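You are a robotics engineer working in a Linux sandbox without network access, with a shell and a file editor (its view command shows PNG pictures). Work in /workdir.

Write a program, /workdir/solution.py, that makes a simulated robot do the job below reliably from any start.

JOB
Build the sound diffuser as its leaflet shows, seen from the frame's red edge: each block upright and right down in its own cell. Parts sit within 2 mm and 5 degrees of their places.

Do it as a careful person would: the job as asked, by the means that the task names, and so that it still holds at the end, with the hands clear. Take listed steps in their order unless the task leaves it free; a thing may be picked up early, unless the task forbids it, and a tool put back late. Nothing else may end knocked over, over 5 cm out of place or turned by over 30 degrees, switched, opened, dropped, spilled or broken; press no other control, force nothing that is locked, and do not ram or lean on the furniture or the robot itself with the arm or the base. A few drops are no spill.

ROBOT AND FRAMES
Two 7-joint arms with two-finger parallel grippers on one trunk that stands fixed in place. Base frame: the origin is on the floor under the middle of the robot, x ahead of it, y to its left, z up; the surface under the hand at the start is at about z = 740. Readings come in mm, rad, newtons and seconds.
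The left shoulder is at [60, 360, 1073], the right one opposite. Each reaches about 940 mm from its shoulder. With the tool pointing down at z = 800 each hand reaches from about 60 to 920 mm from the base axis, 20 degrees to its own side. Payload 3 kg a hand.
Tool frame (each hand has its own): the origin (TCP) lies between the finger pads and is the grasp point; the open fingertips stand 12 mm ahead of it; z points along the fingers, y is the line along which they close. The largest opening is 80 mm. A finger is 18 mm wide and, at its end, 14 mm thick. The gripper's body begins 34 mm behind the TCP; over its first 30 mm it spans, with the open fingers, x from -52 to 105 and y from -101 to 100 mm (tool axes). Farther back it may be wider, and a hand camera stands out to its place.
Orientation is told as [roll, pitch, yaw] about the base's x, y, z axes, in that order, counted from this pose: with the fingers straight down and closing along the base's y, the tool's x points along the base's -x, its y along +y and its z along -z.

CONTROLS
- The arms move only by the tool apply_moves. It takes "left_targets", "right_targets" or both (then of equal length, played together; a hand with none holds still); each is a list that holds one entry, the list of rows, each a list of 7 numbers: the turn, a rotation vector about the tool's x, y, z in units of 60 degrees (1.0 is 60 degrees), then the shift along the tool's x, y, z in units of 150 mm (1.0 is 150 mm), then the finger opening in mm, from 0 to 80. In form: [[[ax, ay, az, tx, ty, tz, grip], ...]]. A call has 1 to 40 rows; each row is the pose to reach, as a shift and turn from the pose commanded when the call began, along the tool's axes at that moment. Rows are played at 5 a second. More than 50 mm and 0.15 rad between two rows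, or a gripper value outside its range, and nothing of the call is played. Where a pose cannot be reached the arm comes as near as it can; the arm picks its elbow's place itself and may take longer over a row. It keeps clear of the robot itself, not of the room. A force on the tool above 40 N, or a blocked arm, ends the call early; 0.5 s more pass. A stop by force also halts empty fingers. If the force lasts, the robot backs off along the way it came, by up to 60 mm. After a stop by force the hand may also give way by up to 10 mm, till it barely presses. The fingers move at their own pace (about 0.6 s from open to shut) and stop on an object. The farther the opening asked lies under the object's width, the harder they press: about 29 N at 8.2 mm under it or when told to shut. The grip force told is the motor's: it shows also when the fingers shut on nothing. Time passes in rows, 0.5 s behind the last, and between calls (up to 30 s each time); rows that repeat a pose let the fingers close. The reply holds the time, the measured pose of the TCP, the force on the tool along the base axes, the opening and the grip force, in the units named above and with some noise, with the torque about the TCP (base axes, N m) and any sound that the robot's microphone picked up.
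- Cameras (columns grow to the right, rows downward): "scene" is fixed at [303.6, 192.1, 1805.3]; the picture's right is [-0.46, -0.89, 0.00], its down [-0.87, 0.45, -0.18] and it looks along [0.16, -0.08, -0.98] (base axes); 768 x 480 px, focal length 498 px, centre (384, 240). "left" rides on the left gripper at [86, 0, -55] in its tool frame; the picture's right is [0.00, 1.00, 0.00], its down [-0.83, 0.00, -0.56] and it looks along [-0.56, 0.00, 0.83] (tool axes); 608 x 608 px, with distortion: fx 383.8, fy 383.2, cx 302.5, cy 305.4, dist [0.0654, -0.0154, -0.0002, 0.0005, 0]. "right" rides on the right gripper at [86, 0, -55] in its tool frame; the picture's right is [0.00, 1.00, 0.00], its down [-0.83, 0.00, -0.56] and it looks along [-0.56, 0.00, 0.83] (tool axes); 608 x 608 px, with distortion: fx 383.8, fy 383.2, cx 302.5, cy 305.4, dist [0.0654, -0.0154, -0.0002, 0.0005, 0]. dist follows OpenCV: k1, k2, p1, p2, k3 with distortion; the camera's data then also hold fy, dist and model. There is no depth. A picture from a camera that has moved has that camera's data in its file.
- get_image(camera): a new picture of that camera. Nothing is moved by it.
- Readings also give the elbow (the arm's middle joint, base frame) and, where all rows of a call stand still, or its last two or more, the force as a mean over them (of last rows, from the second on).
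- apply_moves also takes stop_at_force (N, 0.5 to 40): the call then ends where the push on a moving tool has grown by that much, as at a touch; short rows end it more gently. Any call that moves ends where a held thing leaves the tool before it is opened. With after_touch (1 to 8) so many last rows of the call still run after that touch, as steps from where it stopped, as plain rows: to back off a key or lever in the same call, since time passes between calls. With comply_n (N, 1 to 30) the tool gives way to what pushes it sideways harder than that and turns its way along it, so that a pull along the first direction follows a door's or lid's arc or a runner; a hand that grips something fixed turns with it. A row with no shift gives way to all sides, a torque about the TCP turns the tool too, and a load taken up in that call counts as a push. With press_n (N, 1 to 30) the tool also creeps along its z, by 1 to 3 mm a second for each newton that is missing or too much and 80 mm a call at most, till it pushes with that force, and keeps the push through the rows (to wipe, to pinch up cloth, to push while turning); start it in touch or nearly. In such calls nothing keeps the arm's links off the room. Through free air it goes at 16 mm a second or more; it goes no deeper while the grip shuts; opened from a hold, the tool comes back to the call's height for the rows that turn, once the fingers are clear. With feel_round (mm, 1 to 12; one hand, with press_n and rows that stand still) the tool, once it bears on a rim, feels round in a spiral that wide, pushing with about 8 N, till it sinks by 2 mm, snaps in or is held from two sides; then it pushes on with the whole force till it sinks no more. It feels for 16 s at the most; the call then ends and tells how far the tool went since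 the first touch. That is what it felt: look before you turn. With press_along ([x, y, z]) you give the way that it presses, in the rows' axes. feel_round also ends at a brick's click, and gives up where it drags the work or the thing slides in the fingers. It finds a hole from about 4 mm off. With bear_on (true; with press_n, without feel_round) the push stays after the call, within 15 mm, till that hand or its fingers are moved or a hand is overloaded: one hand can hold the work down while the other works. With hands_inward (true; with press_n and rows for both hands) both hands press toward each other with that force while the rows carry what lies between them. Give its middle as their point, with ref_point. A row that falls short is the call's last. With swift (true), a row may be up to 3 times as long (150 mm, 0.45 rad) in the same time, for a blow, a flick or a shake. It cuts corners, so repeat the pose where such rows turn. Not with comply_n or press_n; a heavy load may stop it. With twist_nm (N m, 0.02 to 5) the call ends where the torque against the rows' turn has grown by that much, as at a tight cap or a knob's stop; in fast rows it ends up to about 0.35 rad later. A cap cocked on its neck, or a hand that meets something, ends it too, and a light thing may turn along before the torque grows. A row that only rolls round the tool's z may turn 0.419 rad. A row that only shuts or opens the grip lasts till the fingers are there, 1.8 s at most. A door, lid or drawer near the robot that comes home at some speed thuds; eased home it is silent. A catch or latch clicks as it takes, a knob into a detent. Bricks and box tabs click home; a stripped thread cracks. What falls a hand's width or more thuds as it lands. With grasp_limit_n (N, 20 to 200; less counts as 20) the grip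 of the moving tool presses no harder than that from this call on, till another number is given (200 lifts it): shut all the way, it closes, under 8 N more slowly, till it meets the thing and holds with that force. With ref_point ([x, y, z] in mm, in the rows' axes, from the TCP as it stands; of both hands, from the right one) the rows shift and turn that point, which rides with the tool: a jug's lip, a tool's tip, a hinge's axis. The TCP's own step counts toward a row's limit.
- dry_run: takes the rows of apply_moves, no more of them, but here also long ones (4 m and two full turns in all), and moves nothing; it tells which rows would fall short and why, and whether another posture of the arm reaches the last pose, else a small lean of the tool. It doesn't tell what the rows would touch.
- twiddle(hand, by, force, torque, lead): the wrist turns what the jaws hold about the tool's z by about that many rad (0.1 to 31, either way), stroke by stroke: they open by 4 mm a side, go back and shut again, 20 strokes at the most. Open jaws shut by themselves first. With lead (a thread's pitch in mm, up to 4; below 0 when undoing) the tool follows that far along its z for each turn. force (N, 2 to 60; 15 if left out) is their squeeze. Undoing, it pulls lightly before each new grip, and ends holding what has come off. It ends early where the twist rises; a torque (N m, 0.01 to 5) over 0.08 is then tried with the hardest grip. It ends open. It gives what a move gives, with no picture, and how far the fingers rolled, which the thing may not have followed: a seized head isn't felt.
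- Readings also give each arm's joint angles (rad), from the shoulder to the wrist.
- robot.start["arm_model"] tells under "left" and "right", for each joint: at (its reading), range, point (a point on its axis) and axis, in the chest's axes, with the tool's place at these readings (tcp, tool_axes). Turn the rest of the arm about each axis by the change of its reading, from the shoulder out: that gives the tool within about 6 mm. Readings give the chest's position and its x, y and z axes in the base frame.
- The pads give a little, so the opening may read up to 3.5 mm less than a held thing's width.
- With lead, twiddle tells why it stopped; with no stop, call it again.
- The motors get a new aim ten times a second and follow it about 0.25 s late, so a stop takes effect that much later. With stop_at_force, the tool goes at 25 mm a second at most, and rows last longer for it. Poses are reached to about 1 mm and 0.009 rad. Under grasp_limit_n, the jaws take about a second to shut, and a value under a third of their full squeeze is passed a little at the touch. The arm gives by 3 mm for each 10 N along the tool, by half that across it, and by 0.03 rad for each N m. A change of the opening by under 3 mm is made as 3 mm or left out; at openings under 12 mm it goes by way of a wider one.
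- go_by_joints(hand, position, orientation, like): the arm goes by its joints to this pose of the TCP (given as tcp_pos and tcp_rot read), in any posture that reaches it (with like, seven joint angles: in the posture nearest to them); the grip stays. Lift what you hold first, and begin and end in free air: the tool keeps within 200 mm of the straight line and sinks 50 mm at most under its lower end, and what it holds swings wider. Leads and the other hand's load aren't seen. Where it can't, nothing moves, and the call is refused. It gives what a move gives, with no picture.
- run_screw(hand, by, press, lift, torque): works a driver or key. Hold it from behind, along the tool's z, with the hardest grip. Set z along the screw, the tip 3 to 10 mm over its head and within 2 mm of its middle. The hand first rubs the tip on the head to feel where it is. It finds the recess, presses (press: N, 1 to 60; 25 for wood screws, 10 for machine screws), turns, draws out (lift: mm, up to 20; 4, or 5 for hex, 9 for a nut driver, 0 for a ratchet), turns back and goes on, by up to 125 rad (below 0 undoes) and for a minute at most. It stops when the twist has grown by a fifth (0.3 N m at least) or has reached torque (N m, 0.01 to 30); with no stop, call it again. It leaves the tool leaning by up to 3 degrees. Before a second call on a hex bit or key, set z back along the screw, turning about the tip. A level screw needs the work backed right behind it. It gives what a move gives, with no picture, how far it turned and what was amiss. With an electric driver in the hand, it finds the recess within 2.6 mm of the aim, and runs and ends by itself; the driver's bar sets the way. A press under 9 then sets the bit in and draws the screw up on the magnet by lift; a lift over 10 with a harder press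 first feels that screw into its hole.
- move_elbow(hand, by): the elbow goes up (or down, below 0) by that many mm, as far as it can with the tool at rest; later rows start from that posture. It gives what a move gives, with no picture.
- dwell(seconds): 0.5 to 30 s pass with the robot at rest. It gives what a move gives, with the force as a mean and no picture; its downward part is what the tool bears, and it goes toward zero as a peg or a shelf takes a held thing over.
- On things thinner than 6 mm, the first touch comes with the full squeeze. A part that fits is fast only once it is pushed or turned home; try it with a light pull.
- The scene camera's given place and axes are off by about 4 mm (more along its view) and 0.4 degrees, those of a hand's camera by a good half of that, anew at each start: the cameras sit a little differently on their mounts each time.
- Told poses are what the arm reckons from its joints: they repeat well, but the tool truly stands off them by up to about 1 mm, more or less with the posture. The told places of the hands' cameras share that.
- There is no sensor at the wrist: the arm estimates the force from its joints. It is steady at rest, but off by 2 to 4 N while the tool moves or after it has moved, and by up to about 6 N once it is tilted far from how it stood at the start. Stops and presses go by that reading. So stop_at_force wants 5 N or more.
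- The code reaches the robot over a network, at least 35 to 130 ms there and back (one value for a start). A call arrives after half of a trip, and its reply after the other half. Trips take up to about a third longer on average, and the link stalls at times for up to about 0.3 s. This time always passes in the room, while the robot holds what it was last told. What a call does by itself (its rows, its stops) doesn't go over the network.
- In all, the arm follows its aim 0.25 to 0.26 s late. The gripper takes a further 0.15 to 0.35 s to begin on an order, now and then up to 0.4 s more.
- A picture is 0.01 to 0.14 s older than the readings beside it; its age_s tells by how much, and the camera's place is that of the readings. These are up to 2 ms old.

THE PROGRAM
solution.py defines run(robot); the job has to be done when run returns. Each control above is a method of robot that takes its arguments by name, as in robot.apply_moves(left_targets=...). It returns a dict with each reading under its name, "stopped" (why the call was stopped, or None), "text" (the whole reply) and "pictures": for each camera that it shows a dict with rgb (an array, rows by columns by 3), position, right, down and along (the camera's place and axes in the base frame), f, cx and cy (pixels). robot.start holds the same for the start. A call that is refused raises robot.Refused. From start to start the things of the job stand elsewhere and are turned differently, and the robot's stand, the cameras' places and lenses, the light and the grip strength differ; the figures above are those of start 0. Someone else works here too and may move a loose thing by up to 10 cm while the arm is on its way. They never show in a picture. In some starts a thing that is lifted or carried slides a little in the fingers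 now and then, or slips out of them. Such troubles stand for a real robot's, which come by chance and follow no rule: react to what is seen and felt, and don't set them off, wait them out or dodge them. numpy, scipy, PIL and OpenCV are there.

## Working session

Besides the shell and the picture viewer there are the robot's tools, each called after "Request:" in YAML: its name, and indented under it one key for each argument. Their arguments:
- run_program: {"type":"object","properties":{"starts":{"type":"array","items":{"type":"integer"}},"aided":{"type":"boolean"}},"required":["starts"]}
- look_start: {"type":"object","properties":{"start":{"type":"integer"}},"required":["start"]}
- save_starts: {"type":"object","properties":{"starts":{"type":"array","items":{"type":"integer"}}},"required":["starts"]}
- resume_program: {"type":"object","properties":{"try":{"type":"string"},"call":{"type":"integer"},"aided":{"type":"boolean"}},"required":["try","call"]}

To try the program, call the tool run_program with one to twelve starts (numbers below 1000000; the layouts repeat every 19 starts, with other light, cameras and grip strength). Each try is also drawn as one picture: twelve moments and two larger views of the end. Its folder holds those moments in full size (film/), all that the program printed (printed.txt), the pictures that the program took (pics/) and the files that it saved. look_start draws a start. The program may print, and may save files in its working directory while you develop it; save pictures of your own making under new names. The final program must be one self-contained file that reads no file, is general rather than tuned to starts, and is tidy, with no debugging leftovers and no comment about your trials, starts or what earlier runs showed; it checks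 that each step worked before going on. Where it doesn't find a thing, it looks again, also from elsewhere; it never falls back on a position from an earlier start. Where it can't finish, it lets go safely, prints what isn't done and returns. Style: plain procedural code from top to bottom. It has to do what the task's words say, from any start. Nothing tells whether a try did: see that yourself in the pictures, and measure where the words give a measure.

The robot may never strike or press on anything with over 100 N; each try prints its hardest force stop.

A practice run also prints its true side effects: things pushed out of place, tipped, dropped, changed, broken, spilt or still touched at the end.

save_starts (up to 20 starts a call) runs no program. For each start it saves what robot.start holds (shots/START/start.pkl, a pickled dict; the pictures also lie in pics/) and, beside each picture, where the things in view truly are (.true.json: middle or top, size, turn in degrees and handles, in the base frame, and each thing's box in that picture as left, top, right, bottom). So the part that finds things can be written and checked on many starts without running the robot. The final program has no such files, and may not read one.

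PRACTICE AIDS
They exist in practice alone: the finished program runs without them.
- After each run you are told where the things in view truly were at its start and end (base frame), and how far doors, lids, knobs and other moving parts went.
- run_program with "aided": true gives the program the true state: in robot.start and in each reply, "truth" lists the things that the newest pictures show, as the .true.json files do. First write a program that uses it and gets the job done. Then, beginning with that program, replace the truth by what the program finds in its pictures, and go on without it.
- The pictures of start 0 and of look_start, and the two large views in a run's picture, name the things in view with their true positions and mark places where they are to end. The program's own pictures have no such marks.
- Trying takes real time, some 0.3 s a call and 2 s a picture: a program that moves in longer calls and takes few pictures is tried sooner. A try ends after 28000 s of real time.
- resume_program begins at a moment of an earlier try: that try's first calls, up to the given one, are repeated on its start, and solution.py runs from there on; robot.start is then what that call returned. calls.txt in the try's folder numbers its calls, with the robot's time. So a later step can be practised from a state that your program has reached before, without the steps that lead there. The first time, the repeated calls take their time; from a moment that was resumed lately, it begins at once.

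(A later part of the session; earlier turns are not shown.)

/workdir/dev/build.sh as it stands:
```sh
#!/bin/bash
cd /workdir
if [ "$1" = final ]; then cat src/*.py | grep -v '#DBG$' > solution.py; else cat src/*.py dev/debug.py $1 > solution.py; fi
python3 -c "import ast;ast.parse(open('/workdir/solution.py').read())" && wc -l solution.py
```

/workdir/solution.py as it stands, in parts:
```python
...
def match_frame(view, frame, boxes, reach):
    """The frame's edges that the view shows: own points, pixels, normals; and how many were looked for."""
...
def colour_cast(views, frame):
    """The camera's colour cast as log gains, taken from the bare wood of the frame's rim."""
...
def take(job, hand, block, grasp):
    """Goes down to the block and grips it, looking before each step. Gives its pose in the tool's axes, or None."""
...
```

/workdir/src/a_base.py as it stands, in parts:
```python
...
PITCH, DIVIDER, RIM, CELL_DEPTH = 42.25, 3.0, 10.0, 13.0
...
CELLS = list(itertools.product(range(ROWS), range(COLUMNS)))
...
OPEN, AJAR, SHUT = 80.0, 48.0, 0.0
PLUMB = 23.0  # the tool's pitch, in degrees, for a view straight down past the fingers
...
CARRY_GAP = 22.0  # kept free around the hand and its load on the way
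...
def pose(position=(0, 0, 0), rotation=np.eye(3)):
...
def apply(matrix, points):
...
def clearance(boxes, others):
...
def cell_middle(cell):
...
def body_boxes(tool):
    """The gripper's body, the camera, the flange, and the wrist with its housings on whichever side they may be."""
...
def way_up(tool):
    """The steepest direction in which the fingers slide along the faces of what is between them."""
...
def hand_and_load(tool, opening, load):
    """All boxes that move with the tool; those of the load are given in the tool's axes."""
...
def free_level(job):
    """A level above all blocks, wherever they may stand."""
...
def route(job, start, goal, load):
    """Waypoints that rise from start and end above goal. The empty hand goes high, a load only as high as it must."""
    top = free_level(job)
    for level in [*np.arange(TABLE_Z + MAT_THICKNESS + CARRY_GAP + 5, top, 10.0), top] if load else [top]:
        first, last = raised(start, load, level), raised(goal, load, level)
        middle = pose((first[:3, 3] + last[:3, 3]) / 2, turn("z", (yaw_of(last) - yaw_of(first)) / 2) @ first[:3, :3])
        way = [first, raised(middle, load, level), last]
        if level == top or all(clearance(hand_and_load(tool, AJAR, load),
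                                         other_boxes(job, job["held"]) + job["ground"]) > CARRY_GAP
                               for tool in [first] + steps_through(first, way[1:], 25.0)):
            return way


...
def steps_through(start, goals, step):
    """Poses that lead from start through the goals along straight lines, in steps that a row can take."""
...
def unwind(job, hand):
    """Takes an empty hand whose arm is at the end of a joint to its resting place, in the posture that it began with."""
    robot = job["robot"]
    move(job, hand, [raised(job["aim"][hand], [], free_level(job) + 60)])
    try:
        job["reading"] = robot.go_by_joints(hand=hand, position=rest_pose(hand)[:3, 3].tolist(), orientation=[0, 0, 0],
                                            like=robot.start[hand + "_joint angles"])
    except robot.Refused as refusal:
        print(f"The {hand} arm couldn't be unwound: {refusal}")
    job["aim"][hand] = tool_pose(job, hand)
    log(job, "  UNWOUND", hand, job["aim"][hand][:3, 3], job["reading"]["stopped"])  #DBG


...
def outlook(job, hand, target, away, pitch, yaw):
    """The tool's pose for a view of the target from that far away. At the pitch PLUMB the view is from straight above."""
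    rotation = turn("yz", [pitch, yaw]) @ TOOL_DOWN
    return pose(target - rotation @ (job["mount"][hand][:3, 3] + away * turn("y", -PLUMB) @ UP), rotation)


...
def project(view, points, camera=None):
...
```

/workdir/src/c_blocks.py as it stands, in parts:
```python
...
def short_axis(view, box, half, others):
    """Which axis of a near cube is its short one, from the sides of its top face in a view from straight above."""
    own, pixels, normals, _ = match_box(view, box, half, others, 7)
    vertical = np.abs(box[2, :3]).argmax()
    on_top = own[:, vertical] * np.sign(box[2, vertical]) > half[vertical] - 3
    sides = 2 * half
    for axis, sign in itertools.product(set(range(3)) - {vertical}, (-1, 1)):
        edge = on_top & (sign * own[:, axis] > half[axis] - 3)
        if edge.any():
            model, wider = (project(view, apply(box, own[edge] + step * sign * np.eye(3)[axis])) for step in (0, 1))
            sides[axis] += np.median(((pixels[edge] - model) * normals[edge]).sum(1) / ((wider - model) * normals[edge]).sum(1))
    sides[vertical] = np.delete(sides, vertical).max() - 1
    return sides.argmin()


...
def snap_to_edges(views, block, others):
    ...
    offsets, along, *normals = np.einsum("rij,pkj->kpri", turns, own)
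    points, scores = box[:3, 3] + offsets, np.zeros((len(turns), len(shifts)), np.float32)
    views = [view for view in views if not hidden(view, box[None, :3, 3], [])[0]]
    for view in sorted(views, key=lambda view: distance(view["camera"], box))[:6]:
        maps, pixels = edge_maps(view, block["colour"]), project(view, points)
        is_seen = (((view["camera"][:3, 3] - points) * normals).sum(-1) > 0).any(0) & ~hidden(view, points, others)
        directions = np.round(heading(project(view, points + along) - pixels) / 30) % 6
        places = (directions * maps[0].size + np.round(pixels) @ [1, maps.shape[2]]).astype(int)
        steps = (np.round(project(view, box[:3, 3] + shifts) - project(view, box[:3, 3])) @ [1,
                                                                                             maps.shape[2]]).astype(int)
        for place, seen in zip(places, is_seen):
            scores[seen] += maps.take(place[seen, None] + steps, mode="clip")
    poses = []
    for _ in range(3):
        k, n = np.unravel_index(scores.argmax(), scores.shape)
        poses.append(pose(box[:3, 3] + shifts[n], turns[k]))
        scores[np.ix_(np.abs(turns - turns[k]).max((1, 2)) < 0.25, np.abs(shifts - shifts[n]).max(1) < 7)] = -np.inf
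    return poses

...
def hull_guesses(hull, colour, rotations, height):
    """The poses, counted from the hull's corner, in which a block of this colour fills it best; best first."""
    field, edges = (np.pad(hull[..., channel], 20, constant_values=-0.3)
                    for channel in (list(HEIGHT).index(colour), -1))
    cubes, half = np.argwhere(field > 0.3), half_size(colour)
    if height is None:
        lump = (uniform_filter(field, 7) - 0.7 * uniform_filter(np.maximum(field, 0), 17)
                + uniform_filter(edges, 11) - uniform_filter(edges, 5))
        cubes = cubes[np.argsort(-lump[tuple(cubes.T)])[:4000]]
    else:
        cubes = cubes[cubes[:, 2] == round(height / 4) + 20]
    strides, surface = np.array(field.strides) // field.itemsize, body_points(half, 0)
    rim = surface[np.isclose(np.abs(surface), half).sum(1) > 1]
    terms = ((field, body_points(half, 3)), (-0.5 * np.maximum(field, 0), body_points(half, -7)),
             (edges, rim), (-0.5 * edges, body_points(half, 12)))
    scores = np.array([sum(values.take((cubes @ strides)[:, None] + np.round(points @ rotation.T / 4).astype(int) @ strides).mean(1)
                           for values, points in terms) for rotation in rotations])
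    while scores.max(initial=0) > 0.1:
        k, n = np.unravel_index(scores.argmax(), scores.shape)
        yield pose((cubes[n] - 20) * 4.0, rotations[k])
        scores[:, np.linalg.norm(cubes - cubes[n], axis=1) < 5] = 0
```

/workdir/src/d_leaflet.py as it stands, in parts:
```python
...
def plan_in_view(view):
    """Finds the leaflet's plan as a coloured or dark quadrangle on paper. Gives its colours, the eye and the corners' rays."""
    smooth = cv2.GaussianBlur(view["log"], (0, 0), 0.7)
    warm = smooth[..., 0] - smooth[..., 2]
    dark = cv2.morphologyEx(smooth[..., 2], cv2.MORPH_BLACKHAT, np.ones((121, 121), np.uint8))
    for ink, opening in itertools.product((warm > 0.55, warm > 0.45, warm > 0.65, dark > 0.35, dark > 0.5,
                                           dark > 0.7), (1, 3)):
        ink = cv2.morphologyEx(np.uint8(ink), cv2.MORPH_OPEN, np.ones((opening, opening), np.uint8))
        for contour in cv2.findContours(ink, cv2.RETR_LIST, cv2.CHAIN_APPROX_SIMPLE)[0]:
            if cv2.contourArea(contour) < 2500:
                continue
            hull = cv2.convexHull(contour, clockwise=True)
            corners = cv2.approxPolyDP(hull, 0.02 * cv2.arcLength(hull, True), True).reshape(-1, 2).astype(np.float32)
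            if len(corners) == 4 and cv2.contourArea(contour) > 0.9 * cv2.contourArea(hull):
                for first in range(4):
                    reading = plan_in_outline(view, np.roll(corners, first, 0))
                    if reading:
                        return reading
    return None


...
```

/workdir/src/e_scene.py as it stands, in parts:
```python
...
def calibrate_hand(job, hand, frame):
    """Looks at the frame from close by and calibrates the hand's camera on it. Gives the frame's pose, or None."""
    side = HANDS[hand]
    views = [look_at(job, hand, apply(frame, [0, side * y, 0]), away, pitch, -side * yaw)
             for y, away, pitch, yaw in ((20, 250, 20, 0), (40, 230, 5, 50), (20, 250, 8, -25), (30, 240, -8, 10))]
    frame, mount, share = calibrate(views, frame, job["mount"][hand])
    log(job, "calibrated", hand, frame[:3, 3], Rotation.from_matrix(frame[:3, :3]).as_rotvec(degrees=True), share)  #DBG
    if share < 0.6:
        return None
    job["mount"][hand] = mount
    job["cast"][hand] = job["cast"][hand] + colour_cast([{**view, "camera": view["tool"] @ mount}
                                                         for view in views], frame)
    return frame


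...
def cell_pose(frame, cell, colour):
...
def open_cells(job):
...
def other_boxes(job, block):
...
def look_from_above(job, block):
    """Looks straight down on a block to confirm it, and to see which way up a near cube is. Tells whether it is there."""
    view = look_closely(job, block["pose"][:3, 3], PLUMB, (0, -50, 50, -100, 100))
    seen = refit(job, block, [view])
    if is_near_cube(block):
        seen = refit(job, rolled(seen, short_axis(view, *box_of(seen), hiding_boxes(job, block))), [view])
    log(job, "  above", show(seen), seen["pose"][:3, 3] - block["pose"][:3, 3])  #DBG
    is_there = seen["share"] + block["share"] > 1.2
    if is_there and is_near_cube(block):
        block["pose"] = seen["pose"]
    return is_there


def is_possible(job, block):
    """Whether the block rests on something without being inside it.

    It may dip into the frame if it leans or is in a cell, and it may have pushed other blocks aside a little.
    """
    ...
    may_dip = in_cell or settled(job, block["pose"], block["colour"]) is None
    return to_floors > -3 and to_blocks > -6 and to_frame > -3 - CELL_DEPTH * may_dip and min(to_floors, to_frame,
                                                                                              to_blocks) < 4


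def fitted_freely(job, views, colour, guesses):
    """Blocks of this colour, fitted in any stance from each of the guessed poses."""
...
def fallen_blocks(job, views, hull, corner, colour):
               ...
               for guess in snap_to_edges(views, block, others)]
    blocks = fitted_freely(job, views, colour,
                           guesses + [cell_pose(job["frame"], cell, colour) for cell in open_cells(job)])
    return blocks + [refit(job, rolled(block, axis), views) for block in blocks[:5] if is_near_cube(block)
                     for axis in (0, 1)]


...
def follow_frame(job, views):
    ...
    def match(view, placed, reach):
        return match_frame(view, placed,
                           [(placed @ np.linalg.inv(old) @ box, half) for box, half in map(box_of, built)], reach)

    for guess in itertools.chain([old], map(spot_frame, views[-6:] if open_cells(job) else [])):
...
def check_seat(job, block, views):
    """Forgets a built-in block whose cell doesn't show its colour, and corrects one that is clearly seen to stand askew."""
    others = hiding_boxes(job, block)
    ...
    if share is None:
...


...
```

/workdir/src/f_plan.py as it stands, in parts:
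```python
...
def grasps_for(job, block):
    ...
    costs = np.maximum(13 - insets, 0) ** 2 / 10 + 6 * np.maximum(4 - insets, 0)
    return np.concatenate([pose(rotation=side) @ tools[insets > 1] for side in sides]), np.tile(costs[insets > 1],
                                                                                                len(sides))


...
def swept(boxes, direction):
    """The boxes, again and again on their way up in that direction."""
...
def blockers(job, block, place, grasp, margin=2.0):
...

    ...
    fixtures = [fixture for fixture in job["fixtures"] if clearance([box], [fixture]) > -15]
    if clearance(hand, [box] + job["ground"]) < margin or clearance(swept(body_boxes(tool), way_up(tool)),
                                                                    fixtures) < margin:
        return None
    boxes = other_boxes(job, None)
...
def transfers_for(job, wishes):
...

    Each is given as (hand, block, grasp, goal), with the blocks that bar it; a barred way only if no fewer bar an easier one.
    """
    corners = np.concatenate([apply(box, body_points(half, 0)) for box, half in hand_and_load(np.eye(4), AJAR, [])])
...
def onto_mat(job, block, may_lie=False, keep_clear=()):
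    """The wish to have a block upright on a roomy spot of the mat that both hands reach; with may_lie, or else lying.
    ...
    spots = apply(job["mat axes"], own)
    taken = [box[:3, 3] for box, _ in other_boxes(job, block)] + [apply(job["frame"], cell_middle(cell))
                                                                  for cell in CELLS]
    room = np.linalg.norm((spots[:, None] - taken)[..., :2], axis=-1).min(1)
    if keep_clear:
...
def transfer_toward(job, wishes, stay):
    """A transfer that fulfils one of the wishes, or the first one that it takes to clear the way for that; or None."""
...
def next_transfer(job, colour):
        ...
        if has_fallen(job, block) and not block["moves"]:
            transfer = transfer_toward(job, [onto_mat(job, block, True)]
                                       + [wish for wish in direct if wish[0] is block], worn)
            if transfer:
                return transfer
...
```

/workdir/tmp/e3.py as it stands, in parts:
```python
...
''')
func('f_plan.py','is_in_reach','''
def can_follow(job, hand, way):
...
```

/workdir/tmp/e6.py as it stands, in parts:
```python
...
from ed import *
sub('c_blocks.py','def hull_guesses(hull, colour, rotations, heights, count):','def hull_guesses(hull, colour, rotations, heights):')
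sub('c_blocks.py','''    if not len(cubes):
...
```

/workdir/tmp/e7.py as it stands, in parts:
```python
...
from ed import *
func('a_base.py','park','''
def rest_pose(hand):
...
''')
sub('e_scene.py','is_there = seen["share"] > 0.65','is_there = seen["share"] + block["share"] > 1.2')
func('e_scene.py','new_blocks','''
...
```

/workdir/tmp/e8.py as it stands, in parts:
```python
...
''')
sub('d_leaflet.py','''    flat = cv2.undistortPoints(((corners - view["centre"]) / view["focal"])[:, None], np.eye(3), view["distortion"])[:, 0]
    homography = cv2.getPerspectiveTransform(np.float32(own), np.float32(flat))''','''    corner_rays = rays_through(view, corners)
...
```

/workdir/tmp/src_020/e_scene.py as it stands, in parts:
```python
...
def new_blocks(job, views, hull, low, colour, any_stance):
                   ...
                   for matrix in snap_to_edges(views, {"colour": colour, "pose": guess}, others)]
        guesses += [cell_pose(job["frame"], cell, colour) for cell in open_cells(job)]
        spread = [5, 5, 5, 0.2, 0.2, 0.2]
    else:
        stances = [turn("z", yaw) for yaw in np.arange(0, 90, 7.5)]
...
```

```bash
cd /workdir && cat dev/ed.py && cat > tmp/e.py <<'EOF'
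import sys
sys.path.insert(0,'dev')
def sub(f, a, b):
    p='src/'+f; s=open(p).read()
    assert s.count(a)==1, (f, a, s.count(a))
    open(p,'w').write(s.replace(a,b))
sub('a_base.py','"""Takes an empty hand whose arm is at the end of a joint to its resting place, in the posture that it began with."""',
 '"""Takes an empty hand whose arm is at the end of a joint to its resting place, in its first posture."""')
sub('a_base.py','"""The tool\'s pose for a view of the target from that far away. At the pitch PLUMB the view is from straight above."""',
 '"""The tool\'s pose for a view of the target from that far away; at the pitch PLUMB, from straight above."""')
sub('d_leaflet.py','''"""Finds the leaflet's plan as a coloured or dark quadrangle on paper. Gives its colours, the eye and the corners' rays."""''',
 '''"""Finds the leaflet's plan as a coloured or dark quadrangle on paper.

    Gives the cells' colours, the camera's place and the rays to the plan's corners; or None.
    """''')
sub('d_leaflet.py','''    for ink, opening in itertools.product((warm > 0.55, warm > 0.45, warm > 0.65, dark > 0.35, dark > 0.5,
                                           dark > 0.7), (1, 3)):
''','''    inks = (warm > 0.55, warm > 0.45, warm > 0.65, dark > 0.35, dark > 0.5, dark > 0.7)
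    for ink, opening in itertools.product(inks, (1, 3)):
''')
sub('e_scene.py','"""Looks straight down on a block to confirm it, and to see which way up a near cube is. Tells whether it is there."""',
 '"""Looks straight down on a block, also to see which way up a near cube is. Tells whether it is there."""')
sub('e_scene.py','''"""Forgets a built-in block whose cell doesn't show its colour, and corrects one that is clearly seen to stand askew."""''',
 '''"""Forgets a built-in block whose cell doesn't show its colour, and corrects one that clearly stands askew."""''')
sub('f_plan.py','''    Each is given as (hand, block, grasp, goal), with the blocks that bar it; a barred way only if no fewer bar an easier one.
''','''    Each is given as (hand, block, grasp, goal), with the blocks that bar it. A barred way is left out if only some
    of those blocks bar an easier one.
''')
sub('c_blocks.py','''            sides[axis] += np.median(((pixels[edge] - model) * normals[edge]).sum(1) / ((wider - model) * normals[edge]).sum(1))
''','''            off, per_mm = (((places - model) * normals[edge]).sum(1) for places in (pixels[edge], wider))
            sides[axis] += np.median(off / per_mm)
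''')
sub('c_blocks.py','''    scores = np.array([sum(values.take((cubes @ strides)[:, None] + np.round(points @ rotation.T / 4).astype(int) @ strides).mean(1)
                           for values, points in terms) for rotation in rotations])
''','''    middles = (cubes @ strides)[:, None]
    scores = np.array([sum(values.take(middles + np.round(points @ rotation.T / 4).astype(int) @ strides).mean(1)
                           for values, points in terms) for rotation in rotations])
''')
sub('c_blocks.py','''        steps = (np.round(project(view, box[:3, 3] + shifts) - project(view, box[:3, 3])) @ [1,
                                                                                             maps.shape[2]]).astype(int)
''','''        moved = project(view, box[:3, 3] + shifts) - project(view, box[:3, 3])
        steps = (np.round(moved) @ [1, maps.shape[2]]).astype(int)
''')
sub('e_scene.py','''    job["cast"][hand] = job["cast"][hand] + colour_cast([{**view, "camera": view["tool"] @ mount}
                                                         for view in views], frame)
''','''    views = [{**view, "camera": view["tool"] @ mount} for view in views]
    job["cast"][hand] = job["cast"][hand] + colour_cast(views, frame)
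''')
sub('e_scene.py','''    return to_floors > -3 and to_blocks > -6 and to_frame > -3 - CELL_DEPTH * may_dip and min(to_floors, to_frame,
                                                                                              to_blocks) < 4
''','''    is_borne = min(to_floors, to_frame, to_blocks) < 4
    return is_borne and to_floors > -3 and to_blocks > -6 and to_frame > -3 - CELL_DEPTH * may_dip
''')
sub('e_scene.py','''    blocks = fitted_freely(job, views, colour,
                           guesses + [cell_pose(job["frame"], cell, colour) for cell in open_cells(job)])
''','''    guesses += [cell_pose(job["frame"], cell, colour) for cell in open_cells(job)]
    blocks = fitted_freely(job, views, colour, guesses)
''')
sub('e_scene.py','''        return match_frame(view, placed,
                           [(placed @ np.linalg.inv(old) @ box, half) for box, half in map(box_of, built)], reach)
''','''        boxes = [(placed @ np.linalg.inv(old) @ box, half) for box, half in map(box_of, built)]
        return match_frame(view, placed, boxes, reach)
''')
sub('f_plan.py','''    return np.concatenate([pose(rotation=side) @ tools[insets > 1] for side in sides]), np.tile(costs[insets > 1],
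                                                                                                len(sides))
''','''    tools, costs = tools[insets > 1], costs[insets > 1]
    return np.concatenate([pose(rotation=side) @ tools for side in sides]), np.tile(costs, len(sides))
''')
sub('f_plan.py','''    if clearance(hand, [box] + job["ground"]) < margin or clearance(swept(body_boxes(tool), way_up(tool)),
                                                                    fixtures) < margin:
''','''    if (clearance(hand, [box] + job["ground"]) < margin
            or clearance(swept(body_boxes(tool), way_up(tool)), fixtures) < margin):
''')
sub('f_plan.py','''    taken = [box[:3, 3] for box, _ in other_boxes(job, block)] + [apply(job["frame"], cell_middle(cell))
                                                                  for cell in CELLS]
''','''    taken = [box[:3, 3] for box, _ in other_boxes(job, block)]
    taken += [apply(job["frame"], cell_middle(cell)) for cell in CELLS]
''')
sub('f_plan.py','''            transfer = transfer_toward(job, [onto_mat(job, block, True)]
                                       + [wish for wish in direct if wish[0] is block], worn)
''','''            straight_in = [wish for wish in direct if wish[0] is block]
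            transfer = transfer_toward(job, [onto_mat(job, block, True)] + straight_in, worn)
''')
sub('a_base.py','''        if level == top or all(clearance(hand_and_load(tool, AJAR, load),
                                         other_boxes(job, job["held"]) + job["ground"]) > CARRY_GAP
                               for tool in [first] + steps_through(first, way[1:], 25.0)):
''','''        if level == top or all(clearance(hand_and_load(tool, AJAR, load), obstacles) > CARRY_GAP
                               for tool in [first] + steps_through(first, way[1:], 25.0)):
''')
sub('a_base.py','''    top = free_level(job)
    for level in''','''    top, obstacles = free_level(job), other_boxes(job, job["held"]) + job["ground"]
    for level in''')
EOF
python3 tmp/e.py && dev/build.sh final && awk 'length > 120 {print FNR": "length}' solution.py; grep -n "log(job\|keep_\(picture\|state\)\|DBG\|show(" solution.py; python3 -m pyflakes solution.py 2>&1 | head
```

```text
def sub(f,a,b):
    f='/workdir/src/'+f; s=open(f).read(); assert s.count(a)>=1,(f,a); open(f,'w').write(s.replace(a,b))
def func(f,name,new):
    import re
    f='/workdir/src/'+f; s=open(f).read(); a=s.index('def '+name+'(')
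    m=re.search(r'\n\n\n(?=\S)',s[a:]); b=a+m.start()+1 if m else len(s)
    t=s[:a]+new.strip('\n')+'\n'+s[b:] if new.strip() else s[:a]+s[b+2:]
    open(f,'w').write(t)
1576 solution.py
python3.13: No module named pyflakes
```

Request:
run_program:
  starts: [57,47,39,40,41,42]

```text
start 57: the program ran to its end; ended at 737 s after 451 calls; force stops 0; side effects: none; picture: runs/033_start57/film.png
truly, at the start (base frame, mm): white diffuser block middle [392.0, 38.0, 768.0], turned 67.0 degrees; white diffuser block middle [366.0, -120.0, 768.0], turned -175.0 degrees; white diffuser block middle [301.0, 287.0, 759.0], turned 81.0 degrees; white diffuser block middle [386.0, -228.0, 768.0], turned -90.0 degrees; orange diffuser block middle [386.0, 168.0, 782.0], turned -87.0 degrees; orange diffuser block middle [386.0, -302.0, 782.0], turned -94.0 degrees; orange diffuser block middle [461.0, 242.0, 782.0], turned -90.0 degrees; orange diffuser block middle [462.0, -205.0, 782.0], turned 127.0 degrees; orange diffuser block middle [461.0, 168.0, 782.0], turned -94.0 degrees; blue diffuser block middle [461.0, -302.0, 796.0], turned -90.0 degrees; blue diffuser block middle [536.0, 242.0, 796.0], turned -87.0 degrees; blue diffuser block middle [536.0, -228.0, 796.0], turned -94.0 degrees; blue diffuser block middle [536.0, 168.0, 796.0], turned -90.0 degrees; blue diffuser block middle [536.0, -302.0, 796.0], turned -87.0 degrees; brown diffuser block middle [611.0, 242.0, 810.0], turned -94.0 degrees; brown diffuser block middle [611.0, -228.0, 810.0], turned -90.0 degrees
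truly, at the end (base frame, mm): white diffuser block middle [609.0, 34.0, 777.0], turned 90.0 degrees; white diffuser block middle [525.0, -51.0, 777.0], turned -180.0 degrees; white diffuser block middle [609.0, -136.0, 777.0], turned -90.0 degrees; white diffuser block middle [567.0, -8.0, 777.0], turned -90.0 degrees; orange diffuser block middle [524.0, -94.0, 791.0], turned -90.0 degrees; orange diffuser block middle [566.0, -136.0, 791.0], turned 180.0 degrees; orange diffuser block middle [524.0, 33.0, 791.0], turned -91.0 degrees; orange diffuser block middle [566.0, 76.0, 791.0], turned -90.0 degrees; orange diffuser block middle [609.0, -51.0, 791.0], turned -90.0 degrees; blue diffuser block middle [609.0, -93.0, 805.0], turned -90.0 degrees; blue diffuser block middle [609.0, 76.0, 805.0], turned 0.0 degrees; blue diffuser block middle [567.0, -51.0, 805.0], turned -90.0 degrees; blue diffuser block middle [525.0, -8.0, 805.0], turned -90.0 degrees; blue diffuser block middle [525.0, -136.0, 805.0], turned -90.0 degrees; brown diffuser block middle [525.0, 76.0, 819.0], turned -90.0 degrees; brown diffuser block middle [609.0, -9.0, 819.0], turned -90.0 degrees
The diffuser is built.

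start 47: the program ran to its end; ended at 663 s after 420 calls; force stops 0; side effects: none; picture: runs/033_start47/film.png
truly, at the start (base frame, mm): white diffuser block middle [489.0, -72.0, 768.0], turned -80.0 degrees; white diffuser block middle [461.0, -262.0, 768.0], turned -58.0 degrees; white diffuser block middle [422.0, 161.0, 763.0], turned 180.0 degrees; white diffuser block middle [486.0, -328.0, 768.0], turned -90.0 degrees; orange diffuser block middle [486.0, 68.0, 782.0], turned -87.0 degrees; orange diffuser block middle [440.0, -415.0, 782.0], turned -26.0 degrees; orange diffuser block middle [561.0, 142.0, 782.0], turned -90.0 degrees; orange diffuser block middle [561.0, -328.0, 782.0], turned -87.0 degrees; orange diffuser block middle [561.0, 68.0, 782.0], turned -94.0 degrees; blue diffuser block middle [561.0, -402.0, 796.0], turned -90.0 degrees; blue diffuser block middle [636.0, 142.0, 796.0], turned -87.0 degrees; blue diffuser block middle [636.0, -328.0, 796.0], turned -94.0 degrees; blue diffuser block middle [636.0, 68.0, 796.0], turned -90.0 degrees; blue diffuser block middle [636.0, -402.0, 796.0], turned -87.0 degrees; brown diffuser block middle [711.0, 142.0, 810.0], turned -94.0 degrees; brown diffuser block middle [711.0, -328.0, 810.0], turned -90.0 degrees
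truly, at the end (base frame, mm): white diffuser block middle [708.0, -66.0, 777.0], turned 0.0 degrees; white diffuser block middle [624.0, -151.0, 777.0], turned 0.0 degrees; white diffuser block middle [666.0, -109.0, 777.0], turned 180.0 degrees; white diffuser block middle [709.0, -236.0, 777.0], turned 180.0 degrees; orange diffuser block middle [666.0, -236.0, 791.0], turned -90.0 degrees; orange diffuser block middle [624.0, -193.0, 791.0], turned -90.0 degrees; orange diffuser block middle [666.0, -24.0, 791.0], turned -90.0 degrees; orange diffuser block middle [624.0, -67.0, 791.0], turned -90.0 degrees; blue diffuser block middle [709.0, -193.0, 805.0], turned -91.0 degrees; blue diffuser block middle [709.0, -25.0, 805.0], turned -90.0 degrees; blue diffuser block middle [667.0, -151.0, 805.0], turned -90.0 degrees; blue diffuser block middle [624.0, -109.0, 805.0], turned -90.0 degrees; blue diffuser block middle [624.0, -235.0, 805.0], turned -91.0 degrees; brown diffuser block middle [624.0, -24.0, 819.0], turned -90.0 degrees; brown diffuser block middle [708.0, -109.0, 819.0], turned -90.0 degrees; brown diffuser block middle [666.0, -67.0, 819.0], turned 90.0 degrees
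The diffuser is built.

start 39: the program ran to its end; ended at 709 s after 448 calls; force stops 0; side effects: none; picture: runs/033_start39/film.png
truly, at the start (base frame, mm): white diffuser block middle [480.0, -100.0, 768.0], turned -59.0 degrees; white diffuser block middle [486.0, -295.0, 768.0], turned -87.0 degrees; white diffuser block middle [458.0, 135.0, 768.0], turned -146.0 degrees; white diffuser block middle [486.0, -378.0, 768.0], turned -90.0 degrees; orange diffuser block middle [486.0, 18.0, 782.0], turned -87.0 degrees; orange diffuser block middle [496.0, -464.0, 782.0], turned -74.0 degrees; orange diffuser block middle [581.0, 136.0, 782.0], turned 178.0 degrees; orange diffuser block middle [561.0, -378.0, 782.0], turned -87.0 degrees; orange diffuser block middle [561.0, 18.0, 782.0], turned -94.0 degrees; blue diffuser block middle [561.0, -452.0, 796.0], turned -90.0 degrees; blue diffuser block middle [636.0, 92.0, 796.0], turned -87.0 degrees; blue diffuser block middle [636.0, -378.0, 796.0], turned -94.0 degrees; blue diffuser block middle [636.0, 18.0, 796.0], turned -90.0 degrees; blue diffuser block middle [636.0, -452.0, 796.0], turned -87.0 degrees; brown diffuser block middle [711.0, 92.0, 810.0], turned -94.0 degrees; brown diffuser block middle [711.0, -378.0, 810.0], turned -90.0 degrees
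truly, at the end (base frame, mm): white diffuser block middle [666.0, -159.0, 777.0], turned 0.0 degrees; white diffuser block middle [624.0, -201.0, 777.0], turned 0.0 degrees; white diffuser block middle [709.0, -116.0, 777.0], turned -180.0 degrees; white diffuser block middle [709.0, -285.0, 777.0], turned -179.0 degrees; orange diffuser block middle [709.0, -200.0, 791.0], turned -90.0 degrees; orange diffuser block middle [667.0, -286.0, 791.0], turned 180.0 degrees; orange diffuser block middle [667.0, -74.0, 791.0], turned -90.0 degrees; orange diffuser block middle [625.0, -243.0, 791.0], turned -90.0 degrees; orange diffuser block middle [624.0, -116.0, 791.0], turned -89.0 degrees; blue diffuser block middle [709.0, -243.0, 805.0], turned -90.0 degrees; blue diffuser block middle [708.0, -74.0, 805.0], turned -90.0 degrees; blue diffuser block middle [666.0, -200.0, 805.0], turned -90.0 degrees; blue diffuser block middle [625.0, -159.0, 805.0], turned -90.0 degrees; blue diffuser block middle [624.0, -286.0, 805.0], turned -90.0 degrees; brown diffuser block middle [624.0, -74.0, 819.0], turned -90.0 degrees; brown diffuser block middle [709.0, -158.0, 819.0], turned -90.0 degrees
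The diffuser is built.

start 40: the program ran to its end; ended at 633 s after 407 calls; force stops 0; side effects: none; picture: runs/033_start40/film.png
truly, at the start (base frame, mm): white diffuser block middle [325.0, 80.0, 768.0], turned 176.0 degrees; white diffuser block middle [346.0, -108.0, 768.0], turned -151.0 degrees; white diffuser block middle [290.0, 248.0, 768.0], turned 164.0 degrees; white diffuser block middle [347.0, -205.0, 768.0], turned 99.0 degrees; orange diffuser block middle [336.0, 168.0, 782.0], turned -87.0 degrees; orange diffuser block middle [336.0, -302.0, 782.0], turned -94.0 degrees; orange diffuser block middle [411.0, 242.0, 782.0], turned -90.0 degrees; orange diffuser block middle [411.0, -228.0, 782.0], turned -87.0 degrees; orange diffuser block middle [411.0, 168.0, 782.0], turned -94.0 degrees; blue diffuser block middle [411.0, -302.0, 796.0], turned -90.0 degrees; blue diffuser block middle [486.0, 242.0, 796.0], turned -87.0 degrees; blue diffuser block middle [486.0, -228.0, 796.0], turned -94.0 degrees; blue diffuser block middle [486.0, 168.0, 796.0], turned -90.0 degrees; blue diffuser block middle [486.0, -302.0, 796.0], turned -87.0 degrees; brown diffuser block middle [561.0, 242.0, 810.0], turned -94.0 degrees; brown diffuser block middle [561.0, -228.0, 810.0], turned -90.0 degrees
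truly, at the end (base frame, mm): white diffuser block middle [517.0, -9.0, 777.0], turned 90.0 degrees; white diffuser block middle [474.0, -51.0, 777.0], turned -180.0 degrees; white diffuser block middle [558.0, 33.0, 777.0], turned -180.0 degrees; white diffuser block middle [559.0, -136.0, 777.0], turned 90.0 degrees; orange diffuser block middle [559.0, -51.0, 791.0], turned -90.0 degrees; orange diffuser block middle [517.0, -136.0, 791.0], turned 180.0 degrees; orange diffuser block middle [516.0, 75.0, 791.0], turned 0.0 degrees; orange diffuser block middle [474.0, -93.0, 791.0], turned -90.0 degrees; orange diffuser block middle [474.0, 34.0, 791.0], turned -90.0 degrees; blue diffuser block middle [559.0, -93.0, 805.0], turned -91.0 degrees; blue diffuser block middle [558.0, 75.0, 805.0], turned -91.0 degrees; blue diffuser block middle [517.0, -51.0, 805.0], turned -90.0 degrees; blue diffuser block middle [474.0, -9.0, 805.0], turned -90.0 degrees; blue diffuser block middle [475.0, -136.0, 805.0], turned -90.0 degrees; brown diffuser block middle [474.0, 76.0, 819.0], turned -90.0 degrees; brown diffuser block middle [559.0, -8.0, 819.0], turned -90.0 degrees
The diffuser is built.

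start 41: the program ran to its end; ended at 627 s after 330 calls; force stops 0; side effects: diffuser block on the floor; picture: runs/033_start41/film.png
truly, at the start (base frame, mm): white diffuser block middle [436.0, 35.0, 768.0], turned -90.0 degrees; white diffuser block middle [436.0, -195.0, 768.0], turned -87.0 degrees; white diffuser block middle [417.0, 202.0, 768.0], turned -30.0 degrees; white diffuser block middle [436.0, -278.0, 768.0], turned -90.0 degrees; orange diffuser block middle [436.0, 118.0, 782.0], turned -87.0 degrees; orange diffuser block middle [436.0, -352.0, 782.0], turned -93.0 degrees; orange diffuser block middle [511.0, 192.0, 782.0], turned -90.0 degrees; orange diffuser block middle [500.0, -269.0, 782.0], turned -66.0 degrees; orange diffuser block middle [511.0, 118.0, 782.0], turned -94.0 degrees; blue diffuser block middle [511.0, -352.0, 796.0], turned -90.0 degrees; blue diffuser block middle [586.0, 192.0, 796.0], turned -87.0 degrees; blue diffuser block middle [586.0, -278.0, 796.0], turned -94.0 degrees; blue diffuser block middle [584.0, 98.0, 796.0], turned 79.0 degrees; blue diffuser block middle [586.0, -352.0, 796.0], turned -87.0 degrees; brown diffuser block middle [661.0, 192.0, 810.0], turned -94.0 degrees; brown diffuser block middle [661.0, -278.0, 810.0], turned -90.0 degrees
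truly, at the end (base frame, mm): white diffuser block middle [616.0, -58.0, 777.0], turned -180.0 degrees; white diffuser block middle [575.0, -101.0, 777.0], turned -180.0 degrees; white diffuser block middle [658.0, -16.0, 777.0], turned 90.0 degrees; white diffuser block middle [658.0, -185.0, 777.0], turned 0.0 degrees; orange diffuser block middle [574.0, -142.0, 791.0], turned -180.0 degrees; orange diffuser block middle [106.0, -253.0, 19.0], turned -140.0 degrees; orange diffuser block middle [574.0, -17.0, 791.0], turned -90.0 degrees; orange diffuser block middle [616.0, -185.0, 791.0], turned -90.0 degrees; orange diffuser block middle [658.0, -100.0, 791.0], turned -90.0 degrees; blue diffuser block middle [511.0, -352.0, 796.0], turned -90.0 degrees; blue diffuser block middle [586.0, 192.0, 796.0], turned -87.0 degrees; blue diffuser block middle [586.0, -278.0, 796.0], turned -94.0 degrees; blue diffuser block middle [584.0, 98.0, 796.0], turned 79.0 degrees; blue diffuser block middle [586.0, -352.0, 796.0], turned -87.0 degrees; brown diffuser block middle [661.0, 192.0, 810.0], turned -94.0 degrees; brown diffuser block middle [422.0, -305.0, 810.0], turned -90.0 degrees
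Not finished: no orange block was found that a hand can take and set in. Cells still to fill, as (row from the red edge, column from the right): [(0, 0), (0, 3), (0, 5), (1, 1), (1, 2), (1, 4), (1, 5), (2, 1), (2, 3), (2, 5)]

start 42: the program ran to its end; ended at 622 s after 412 calls; force stops 0; side effects: none; picture: runs/033_start42/film.png
truly, at the start (base frame, mm): white diffuser block middle [367.0, -87.0, 768.0], turned -8.0 degrees; white diffuser block middle [362.0, 136.0, 768.0], turned -166.0 degrees; white diffuser block middle [386.0, -378.0, 768.0], turned -90.0 degrees; orange diffuser block middle [386.0, 18.0, 782.0], turned -87.0 degrees; orange diffuser block middle [386.0, -452.0, 782.0], turned -93.0 degrees; orange diffuser block middle [461.0, 92.0, 782.0], turned -90.0 degrees; orange diffuser block middle [461.0, -378.0, 782.0], turned -87.0 degrees; orange diffuser block middle [462.0, 1.0, 782.0], turned -121.0 degrees; blue diffuser block middle [461.0, -452.0, 796.0], turned -90.0 degrees; blue diffuser block middle [536.0, 92.0, 796.0], turned -87.0 degrees; blue diffuser block middle [536.0, -378.0, 796.0], turned -94.0 degrees; blue diffuser block middle [536.0, 18.0, 796.0], turned -90.0 degrees; blue diffuser block middle [536.0, -452.0, 796.0], turned -87.0 degrees; brown diffuser block middle [611.0, 92.0, 810.0], turned -94.0 degrees; brown diffuser block middle [611.0, -378.0, 810.0], turned -90.0 degrees; brown diffuser block middle [611.0, 18.0, 810.0], turned -87.0 degrees
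truly, at the end (base frame, mm): white diffuser block middle [566.0, -159.0, 777.0], turned -90.0 degrees; white diffuser block middle [524.0, -201.0, 777.0], turned -90.0 degrees; white diffuser block middle [609.0, -116.0, 777.0], turned 90.0 degrees; white diffuser block middle [609.0, -286.0, 777.0], turned -180.0 degrees; orange diffuser block middle [524.0, -117.0, 791.0], turned -90.0 degrees; orange diffuser block middle [524.0, -243.0, 791.0], turned -90.0 degrees; orange diffuser block middle [566.0, -74.0, 791.0], turned 0.0 degrees; orange diffuser block middle [566.0, -286.0, 791.0], turned -180.0 degrees; orange diffuser block middle [609.0, -201.0, 791.0], turned 179.0 degrees; blue diffuser block middle [609.0, -243.0, 805.0], turned -90.0 degrees; blue diffuser block middle [608.0, -75.0, 805.0], turned -90.0 degrees; blue diffuser block middle [566.0, -201.0, 805.0], turned -90.0 degrees; blue diffuser block middle [525.0, -159.0, 805.0], turned -90.0 degrees; blue diffuser block middle [525.0, -286.0, 805.0], turned -90.0 degrees; brown diffuser block middle [525.0, -74.0, 819.0], turned -90.0 degrees; brown diffuser block middle [609.0, -158.0, 819.0], turned -90.0 degrees
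The diffuser is built.
```

View /workdir/runs/033_start41/film.png

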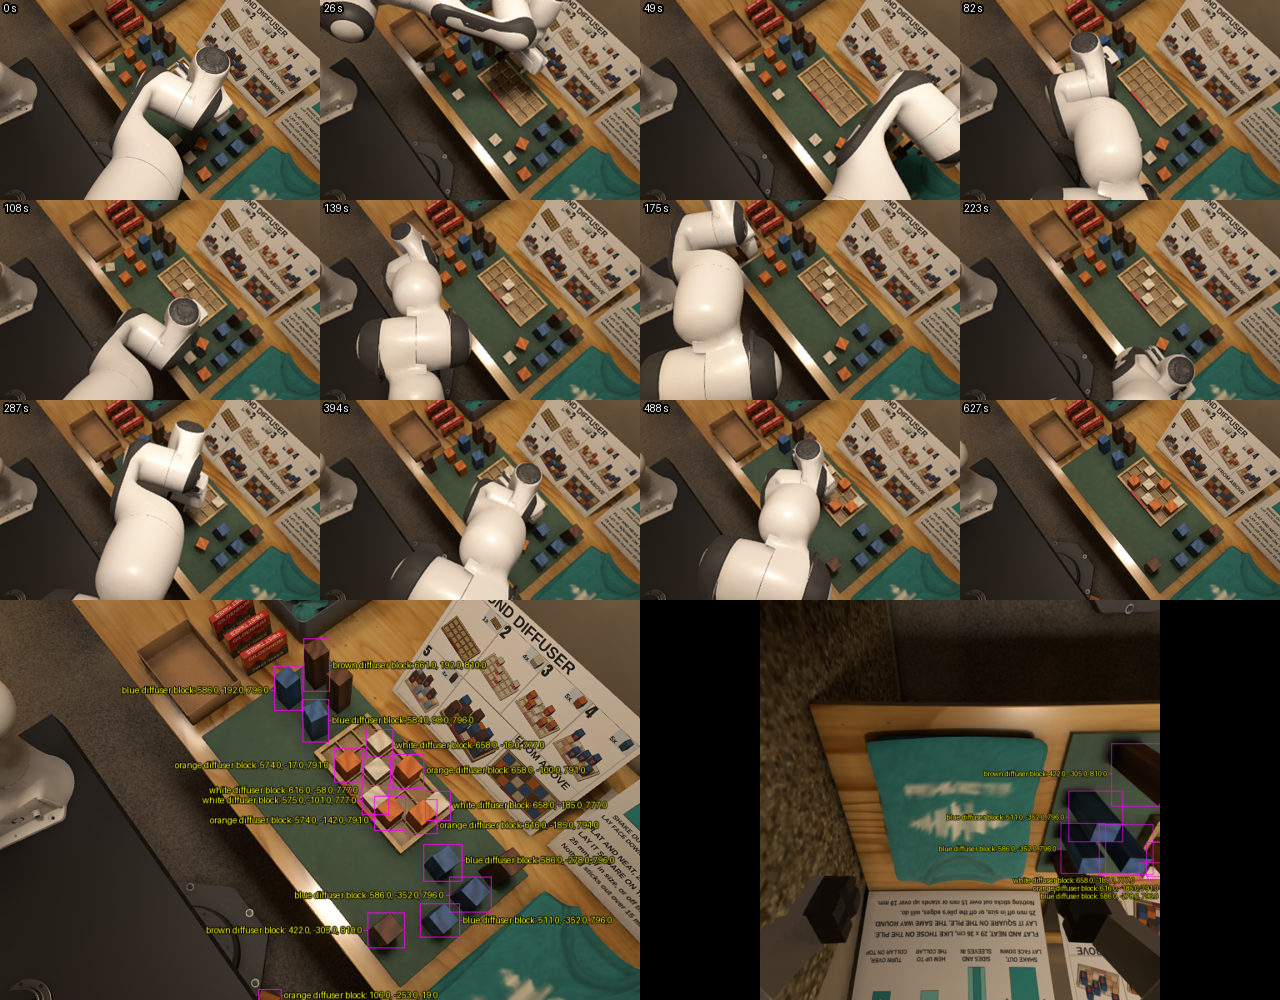

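```bash
cd /workdir && ls runs/033_start41 runs/033_start41/pics | head -30; head -c 1500 runs/033_start41/calls.txt; grep -n -i "thud\|sound\|left the\|leaves" runs/033_start41/calls.txt | head
```

```text
runs/033_start41:
calls.txt
film
film.png
pics
printed.txt
solution.py

runs/033_start41/pics:
000_left.json
000_left.png
000_right.json
000_right.png
000_scene.json
000_scene.png
003_right.json
003_right.png
006_right.json
006_right.png
008_right.json
008_right.png
011_right.json
011_right.png
013_right.json
013_right.png
019_left.json
019_left.png
021_left.json
021_left.png
024_left.json
1 2.8 s apply_moves
2 4.3 s apply_moves
3 4.4 s get_image
4 7.5 s apply_moves
5 7.5 s get_image
6 9.9 s apply_moves
7 9.9 s get_image
8 13.1 s apply_moves
9 13.2 s get_image
10 15.3 s apply_moves
11 15.4 s get_image
12 19.1 s apply_moves
13 20.5 s move_elbow
14 25.6 s apply_moves
15 25.7 s get_image
16 28.8 s apply_moves
17 28.9 s get_image
18 32.0 s apply_moves
19 32.1 s get_image
20 34.3 s apply_moves
21 34.3 s get_image
22 38.8 s apply_moves
23 42.5 s apply_moves
24 42.5 s get_image
25 43.9 s apply_moves
26 43.9 s get_image
27 45.9 s apply_moves
28 46.0 s get_image
29 47.5 s apply_moves
30 47.6 s get_image
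31 49.1 s apply_moves
32 49.2 s get_image
33 52.0 s apply_moves
34 55.9 s apply_moves
35 56.0 s get_image
36 57.6 s apply_moves
37 57.6 s get_image
38 59.2 s apply_moves
39 59.2 s get_image
40 67.5 s apply_moves
41 67.5 s get_image
42 69.7 s apply_moves
43 69.7 s get_image
44 73.7 s apply_moves
45 76.5 s apply_moves
46 76.5 s get_image
47 78.2 s apply_moves
48 78.2 s get_image
49 78.5 s dry_run
50 82.0 s apply_moves
51 82.1 s get_image
52 87.9 s apply_moves
53 87.9 s get_image
54 89.7 s apply_moves
55 93.9 s apply_moves
56 94.0 s get_image
57 95.2 s apply_moves
58 96.6 s apply_moves
59 96.7 s get_image
60 98.1 s apply_moves
61 99.7 s apply_moves
62 101.9 s apply_moves
63 102.8 s apply_moves
64 104.2 s apply_moves
65 104.2 s get_image
66 104.4 s dry_run
67 108.0 s apply_moves
68 108.0 s get_image
69 113.9 s apply_moves
70 113.9 s get_image
71 115.6 s apply_moves
72 120.0 
```

```bash
cd /workdir && cp solution.py tmp/final_033.py && dev/build.sh && cat dev/s.sh && cat dev/debug.py
```

```text
1626 solution.py
#!/bin/bash
cd /workdir; date; python3 dev/sum.py $1 $2 | grep -v "survey \(9\|6\) {white: 0, orange: 0, blue: 0, brown: 0}" | sed 's/stopped in row \([0-9]*\) ([a-z]* hand): the held thing left the tool; the commanded.\{0,2\}/SLIP row \1 /' | cut -c5-135


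import pickle, time
np.set_printoptions(precision=1, suppress=True, linewidth=200)
def log(job, *words):
    with open("log.txt", "a") as f:
        print(f'{job["reading"]["time"]:6.1f} p{job.get("count",0):<3}', *[round(float(w), 2) if isinstance(w, float) else w for w in words], file=f)
def show(b):
    return f'{b["colour"]} {b["pose"][:3,3]} yaw {heading(b["pose"][:3,int(abs(b["pose"][2,0])>.7)])%90:.0f} lean {lean(b["pose"]):.0f} sh {b.get("share",0):.2f} {b.get("fits") if len(b.get("fits",[]))>1 else ""}'
def keep_picture(job, hand, picture):
    job["count"] = job.get("count", 0) + 1
    small = {k: v for k, v in picture.items() if k != "rgb"}
    with open("views.pkl", "ab") as f:
        pickle.dump((job["count"], hand, small, tool_pose(job, hand), job["mount"][hand], job["reading"][hand + "_grip_width"], job["cast"][hand],
                     {k: v for k, v in job.items() if k not in ("robot", "reading")}), f)
def keep_state(job, tag, *more):
    with open("states.pkl", "ab") as f:
        pickle.dump((tag, job.get("count", 0), {k: v for k, v in job.items() if k not in ("robot", "reading")}, more), f)
```

Request:
run_program:
  starts: [41]

```text
start 41: the program ran to its end; ended at 854 s after 549 calls; force stops 0; side effects: none; picture: runs/034_start41/film.png
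truly, at the start (base frame, mm): white diffuser block middle [436.0, 35.0, 768.0], turned -90.0 degrees; white diffuser block middle [436.0, -195.0, 768.0], turned -87.0 degrees; white diffuser block middle [417.0, 202.0, 768.0], turned -30.0 degrees; white diffuser block middle [436.0, -278.0, 768.0], turned -90.0 degrees; orange diffuser block middle [436.0, 118.0, 782.0], turned -87.0 degrees; orange diffuser block middle [436.0, -352.0, 782.0], turned -93.0 degrees; orange diffuser block middle [511.0, 192.0, 782.0], turned -90.0 degrees; orange diffuser block middle [500.0, -269.0, 782.0], turned -66.0 degrees; orange diffuser block middle [511.0, 118.0, 782.0], turned -94.0 degrees; blue diffuser block middle [511.0, -352.0, 796.0], turned -90.0 degrees; blue diffuser block middle [586.0, 192.0, 796.0], turned -87.0 degrees; blue diffuser block middle [586.0, -278.0, 796.0], turned -94.0 degrees; blue diffuser block middle [584.0, 98.0, 796.0], turned 79.0 degrees; blue diffuser block middle [586.0, -352.0, 796.0], turned -87.0 degrees; brown diffuser block middle [661.0, 192.0, 810.0], turned -94.0 degrees; brown diffuser block middle [661.0, -278.0, 810.0], turned -90.0 degrees
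truly, at the end (base frame, mm): white diffuser block middle [659.0, -186.0, 777.0], turned 90.0 degrees; white diffuser block middle [574.0, -101.0, 777.0], turned -1.0 degrees; white diffuser block middle [659.0, -16.0, 777.0], turned 90.0 degrees; white diffuser block middle [616.0, -59.0, 777.0], turned -90.0 degrees; orange diffuser block middle [616.0, 26.0, 791.0], turned 0.0 degrees; orange diffuser block middle [575.0, -144.0, 791.0], turned -90.0 degrees; orange diffuser block middle [574.0, -16.0, 791.0], turned -90.0 degrees; orange diffuser block middle [617.0, -185.0, 791.0], turned -91.0 degrees; orange diffuser block middle [659.0, -100.0, 791.0], turned -90.0 degrees; blue diffuser block middle [659.0, -144.0, 805.0], turned -90.0 degrees; blue diffuser block middle [659.0, 26.0, 805.0], turned -90.0 degrees; blue diffuser block middle [617.0, -101.0, 805.0], turned -90.0 degrees; blue diffuser block middle [575.0, -58.0, 805.0], turned 90.0 degrees; blue diffuser block middle [574.0, -186.0, 805.0], turned -90.0 degrees; brown diffuser block middle [574.0, 26.0, 819.0], turned -91.0 degrees; brown diffuser block middle [658.0, -58.0, 819.0], turned -90.0 degrees
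The diffuser is built.
```

```bash
cd /workdir && cat runs/033_start41/pics/056_left.json | head -c 900; echo; python3 - <<'EOF'
import json,glob,os
calls={int(l.split()[0]):l.split() for l in open('runs/033_start41/calls.txt')}
for f in sorted(glob.glob('runs/033_start41/pics/*.json')):
    n=int(os.path.basename(f)[:3]); d=json.load(open(f))
    if 130<n<260: print(os.path.basename(f), calls[n][1], [round(v) for v in d['position']])
EOF
dev/s.sh 034_start41 60
```

```text
133_right.json 212.9 [335, 208, 922]
137_right.json 218.1 [335, 208, 960]
141_right.json 224.6 [352, -277, 959]
143_right.json 228.0 [352, -277, 839]
147_right.json 233.8 [660, -269, 955]
150_right.json 236.4 [660, -270, 868]
156_right.json 242.3 [660, -269, 868]
162_right.json 253.4 [660, -270, 958]
165_right.json 271.4 [352, -347, 958]
168_right.json 274.3 [352, -346, 859]
174_right.json 286.7 [410, -392, 977]
176_right.json 289.5 [464, -327, 994]
179_right.json 292.2 [407, -260, 977]
181_right.json 293.9 [462, -168, 1151]
183_right.json 317.6 [468, -299, 1153]
185_right.json 319.8 [522, -369, 1145]
190_left.json 328.4 [460, 7, 1149]
192_left.json 332.1 [465, 136, 1150]
194_left.json 334.1 [519, 207, 1144]
197_left.json 339.2 [424, -29, 1050]
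199_left.json 373.6 [356, 151, 1036]
201_left.json 378.4 [617, 124, 1055]
203_left.json 383.3 [577, -7, 1042]
207_right.json 390.1 [427, -134, 1052]
209_right.json 394.0 [357, -313, 1038]
211_right.json 395.4 [648, -276, 1052]
213_right.json 398.6 [628, -122, 1034]
216_right.json 400.2 [517, -253, 1032]
218_right.json 402.8 [362, -405, 1082]
220_right.json 407.7 [659, -400, 1084]
222_right.json 414.2 [623, -205, 1074]
225_left.json 418.1 [515, 90, 1030]
227_left.json 419.6 [359, 243, 1080]
230_left.json 424.8 [668, 243, 1083]
232_left.json 426.1 [612, 48, 1073]
237_right.json 433.0 [440, 34, 960]
239_right.json 438.1 [443, 34, 859]
242_right.json 442.8 [490, -142, 945]
246_right.json 447.7 [490, -142, 888]
251_right.json 452.8 [490, -142, 960]
254_right.json 456.6 [420, 126, 948]
256_right.json 463.0 [420, 126, 847]
259_right.json 466.0 [568, -99, 962]
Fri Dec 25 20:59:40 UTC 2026
34_start41 transfers 24 downs 22 rim 1 weak frame fits 1
 91.5 p23 move ended right SLIP row 10 -97.9 51.4 0.2] 49.37
 121.8 p33 found white [467.2 21.4 769.8] yaw 60 lean 90 sh 0.70 False
 121.8 p33 T left white [467.2 21.4 769.8] yaw 60 lean 90 g [7. 0. 0.] yaw 60 tilt 90 to (([420.8, -32.2, 769.8]), 90) 0
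 136.3 p35 grip 35.3 39.2 [-0.8 -1. -0.1]
 244.3 p54 T right orange [435.7 118.7 782.8] yaw 4 lean 0 g [ 0. 0. 21.] yaw 4 tilt 0 to (([420.8, 207.8, 782.8]), 0) 0
 271.3 p59 T left white [416.7 -33.5 769.8] yaw 90 lean 90 g [14. 0. 14.] yaw -90 tilt 60 to (([420.8, 57.8, 768.8]), 0) -90
 314.7 p68 hold 0.39 SLID 0.94 0 0 [ 0.8 -0.2 2. ] [-0.1 1.2 -0. ]
 495.5 p98 move ended right SLIP row 4 -147.6 -208.6 -41.3] 0.63
 647.6 p129 move ended left SLIP row 4  [-74. 166.8 -77.3] 3.44cat: runs/033_start41/pics/056_left.json: No such file or directory
```

```bash
cd /workdir && sed -n 160,182p runs/033_start41/calls.txt; python3 - <<'EOF'
from PIL import Image
n=['165_right','168_right','174_right','176_right','179_right','181_right']
im=Image.new('RGB',(1500,1000))
for i,k in enumerate(n):
    im.paste(Image.open(f'runs/033_start41/pics/{k}.png').resize((500,500)),(i%3*500,i//3*500))
im.save('tmp/a.png')
EOF
grep -h "left the tool" runs/*/log.txt | wc -l
```

```text
160 251.0 s get_image
161 253.3 s apply_moves
162 253.4 s get_image
163 255.0 s apply_moves
164 255.0 s get_image
165 271.4 s apply_moves
166 271.5 s get_image
167 274.2 s apply_moves
168 274.3 s get_image
169 276.9 s apply_moves
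170 277.0 s get_image
171 278.7 s apply_moves
172 278.8 s get_image
173 283.2 s apply_moves
174 286.7 s apply_moves
175 286.8 s get_image
176 289.5 s apply_moves
177 289.6 s get_image
178 292.1 s apply_moves
179 292.2 s get_image
180 293.9 s apply_moves
181 293.9 s get_image
182 317.6 s apply_moves
52
```

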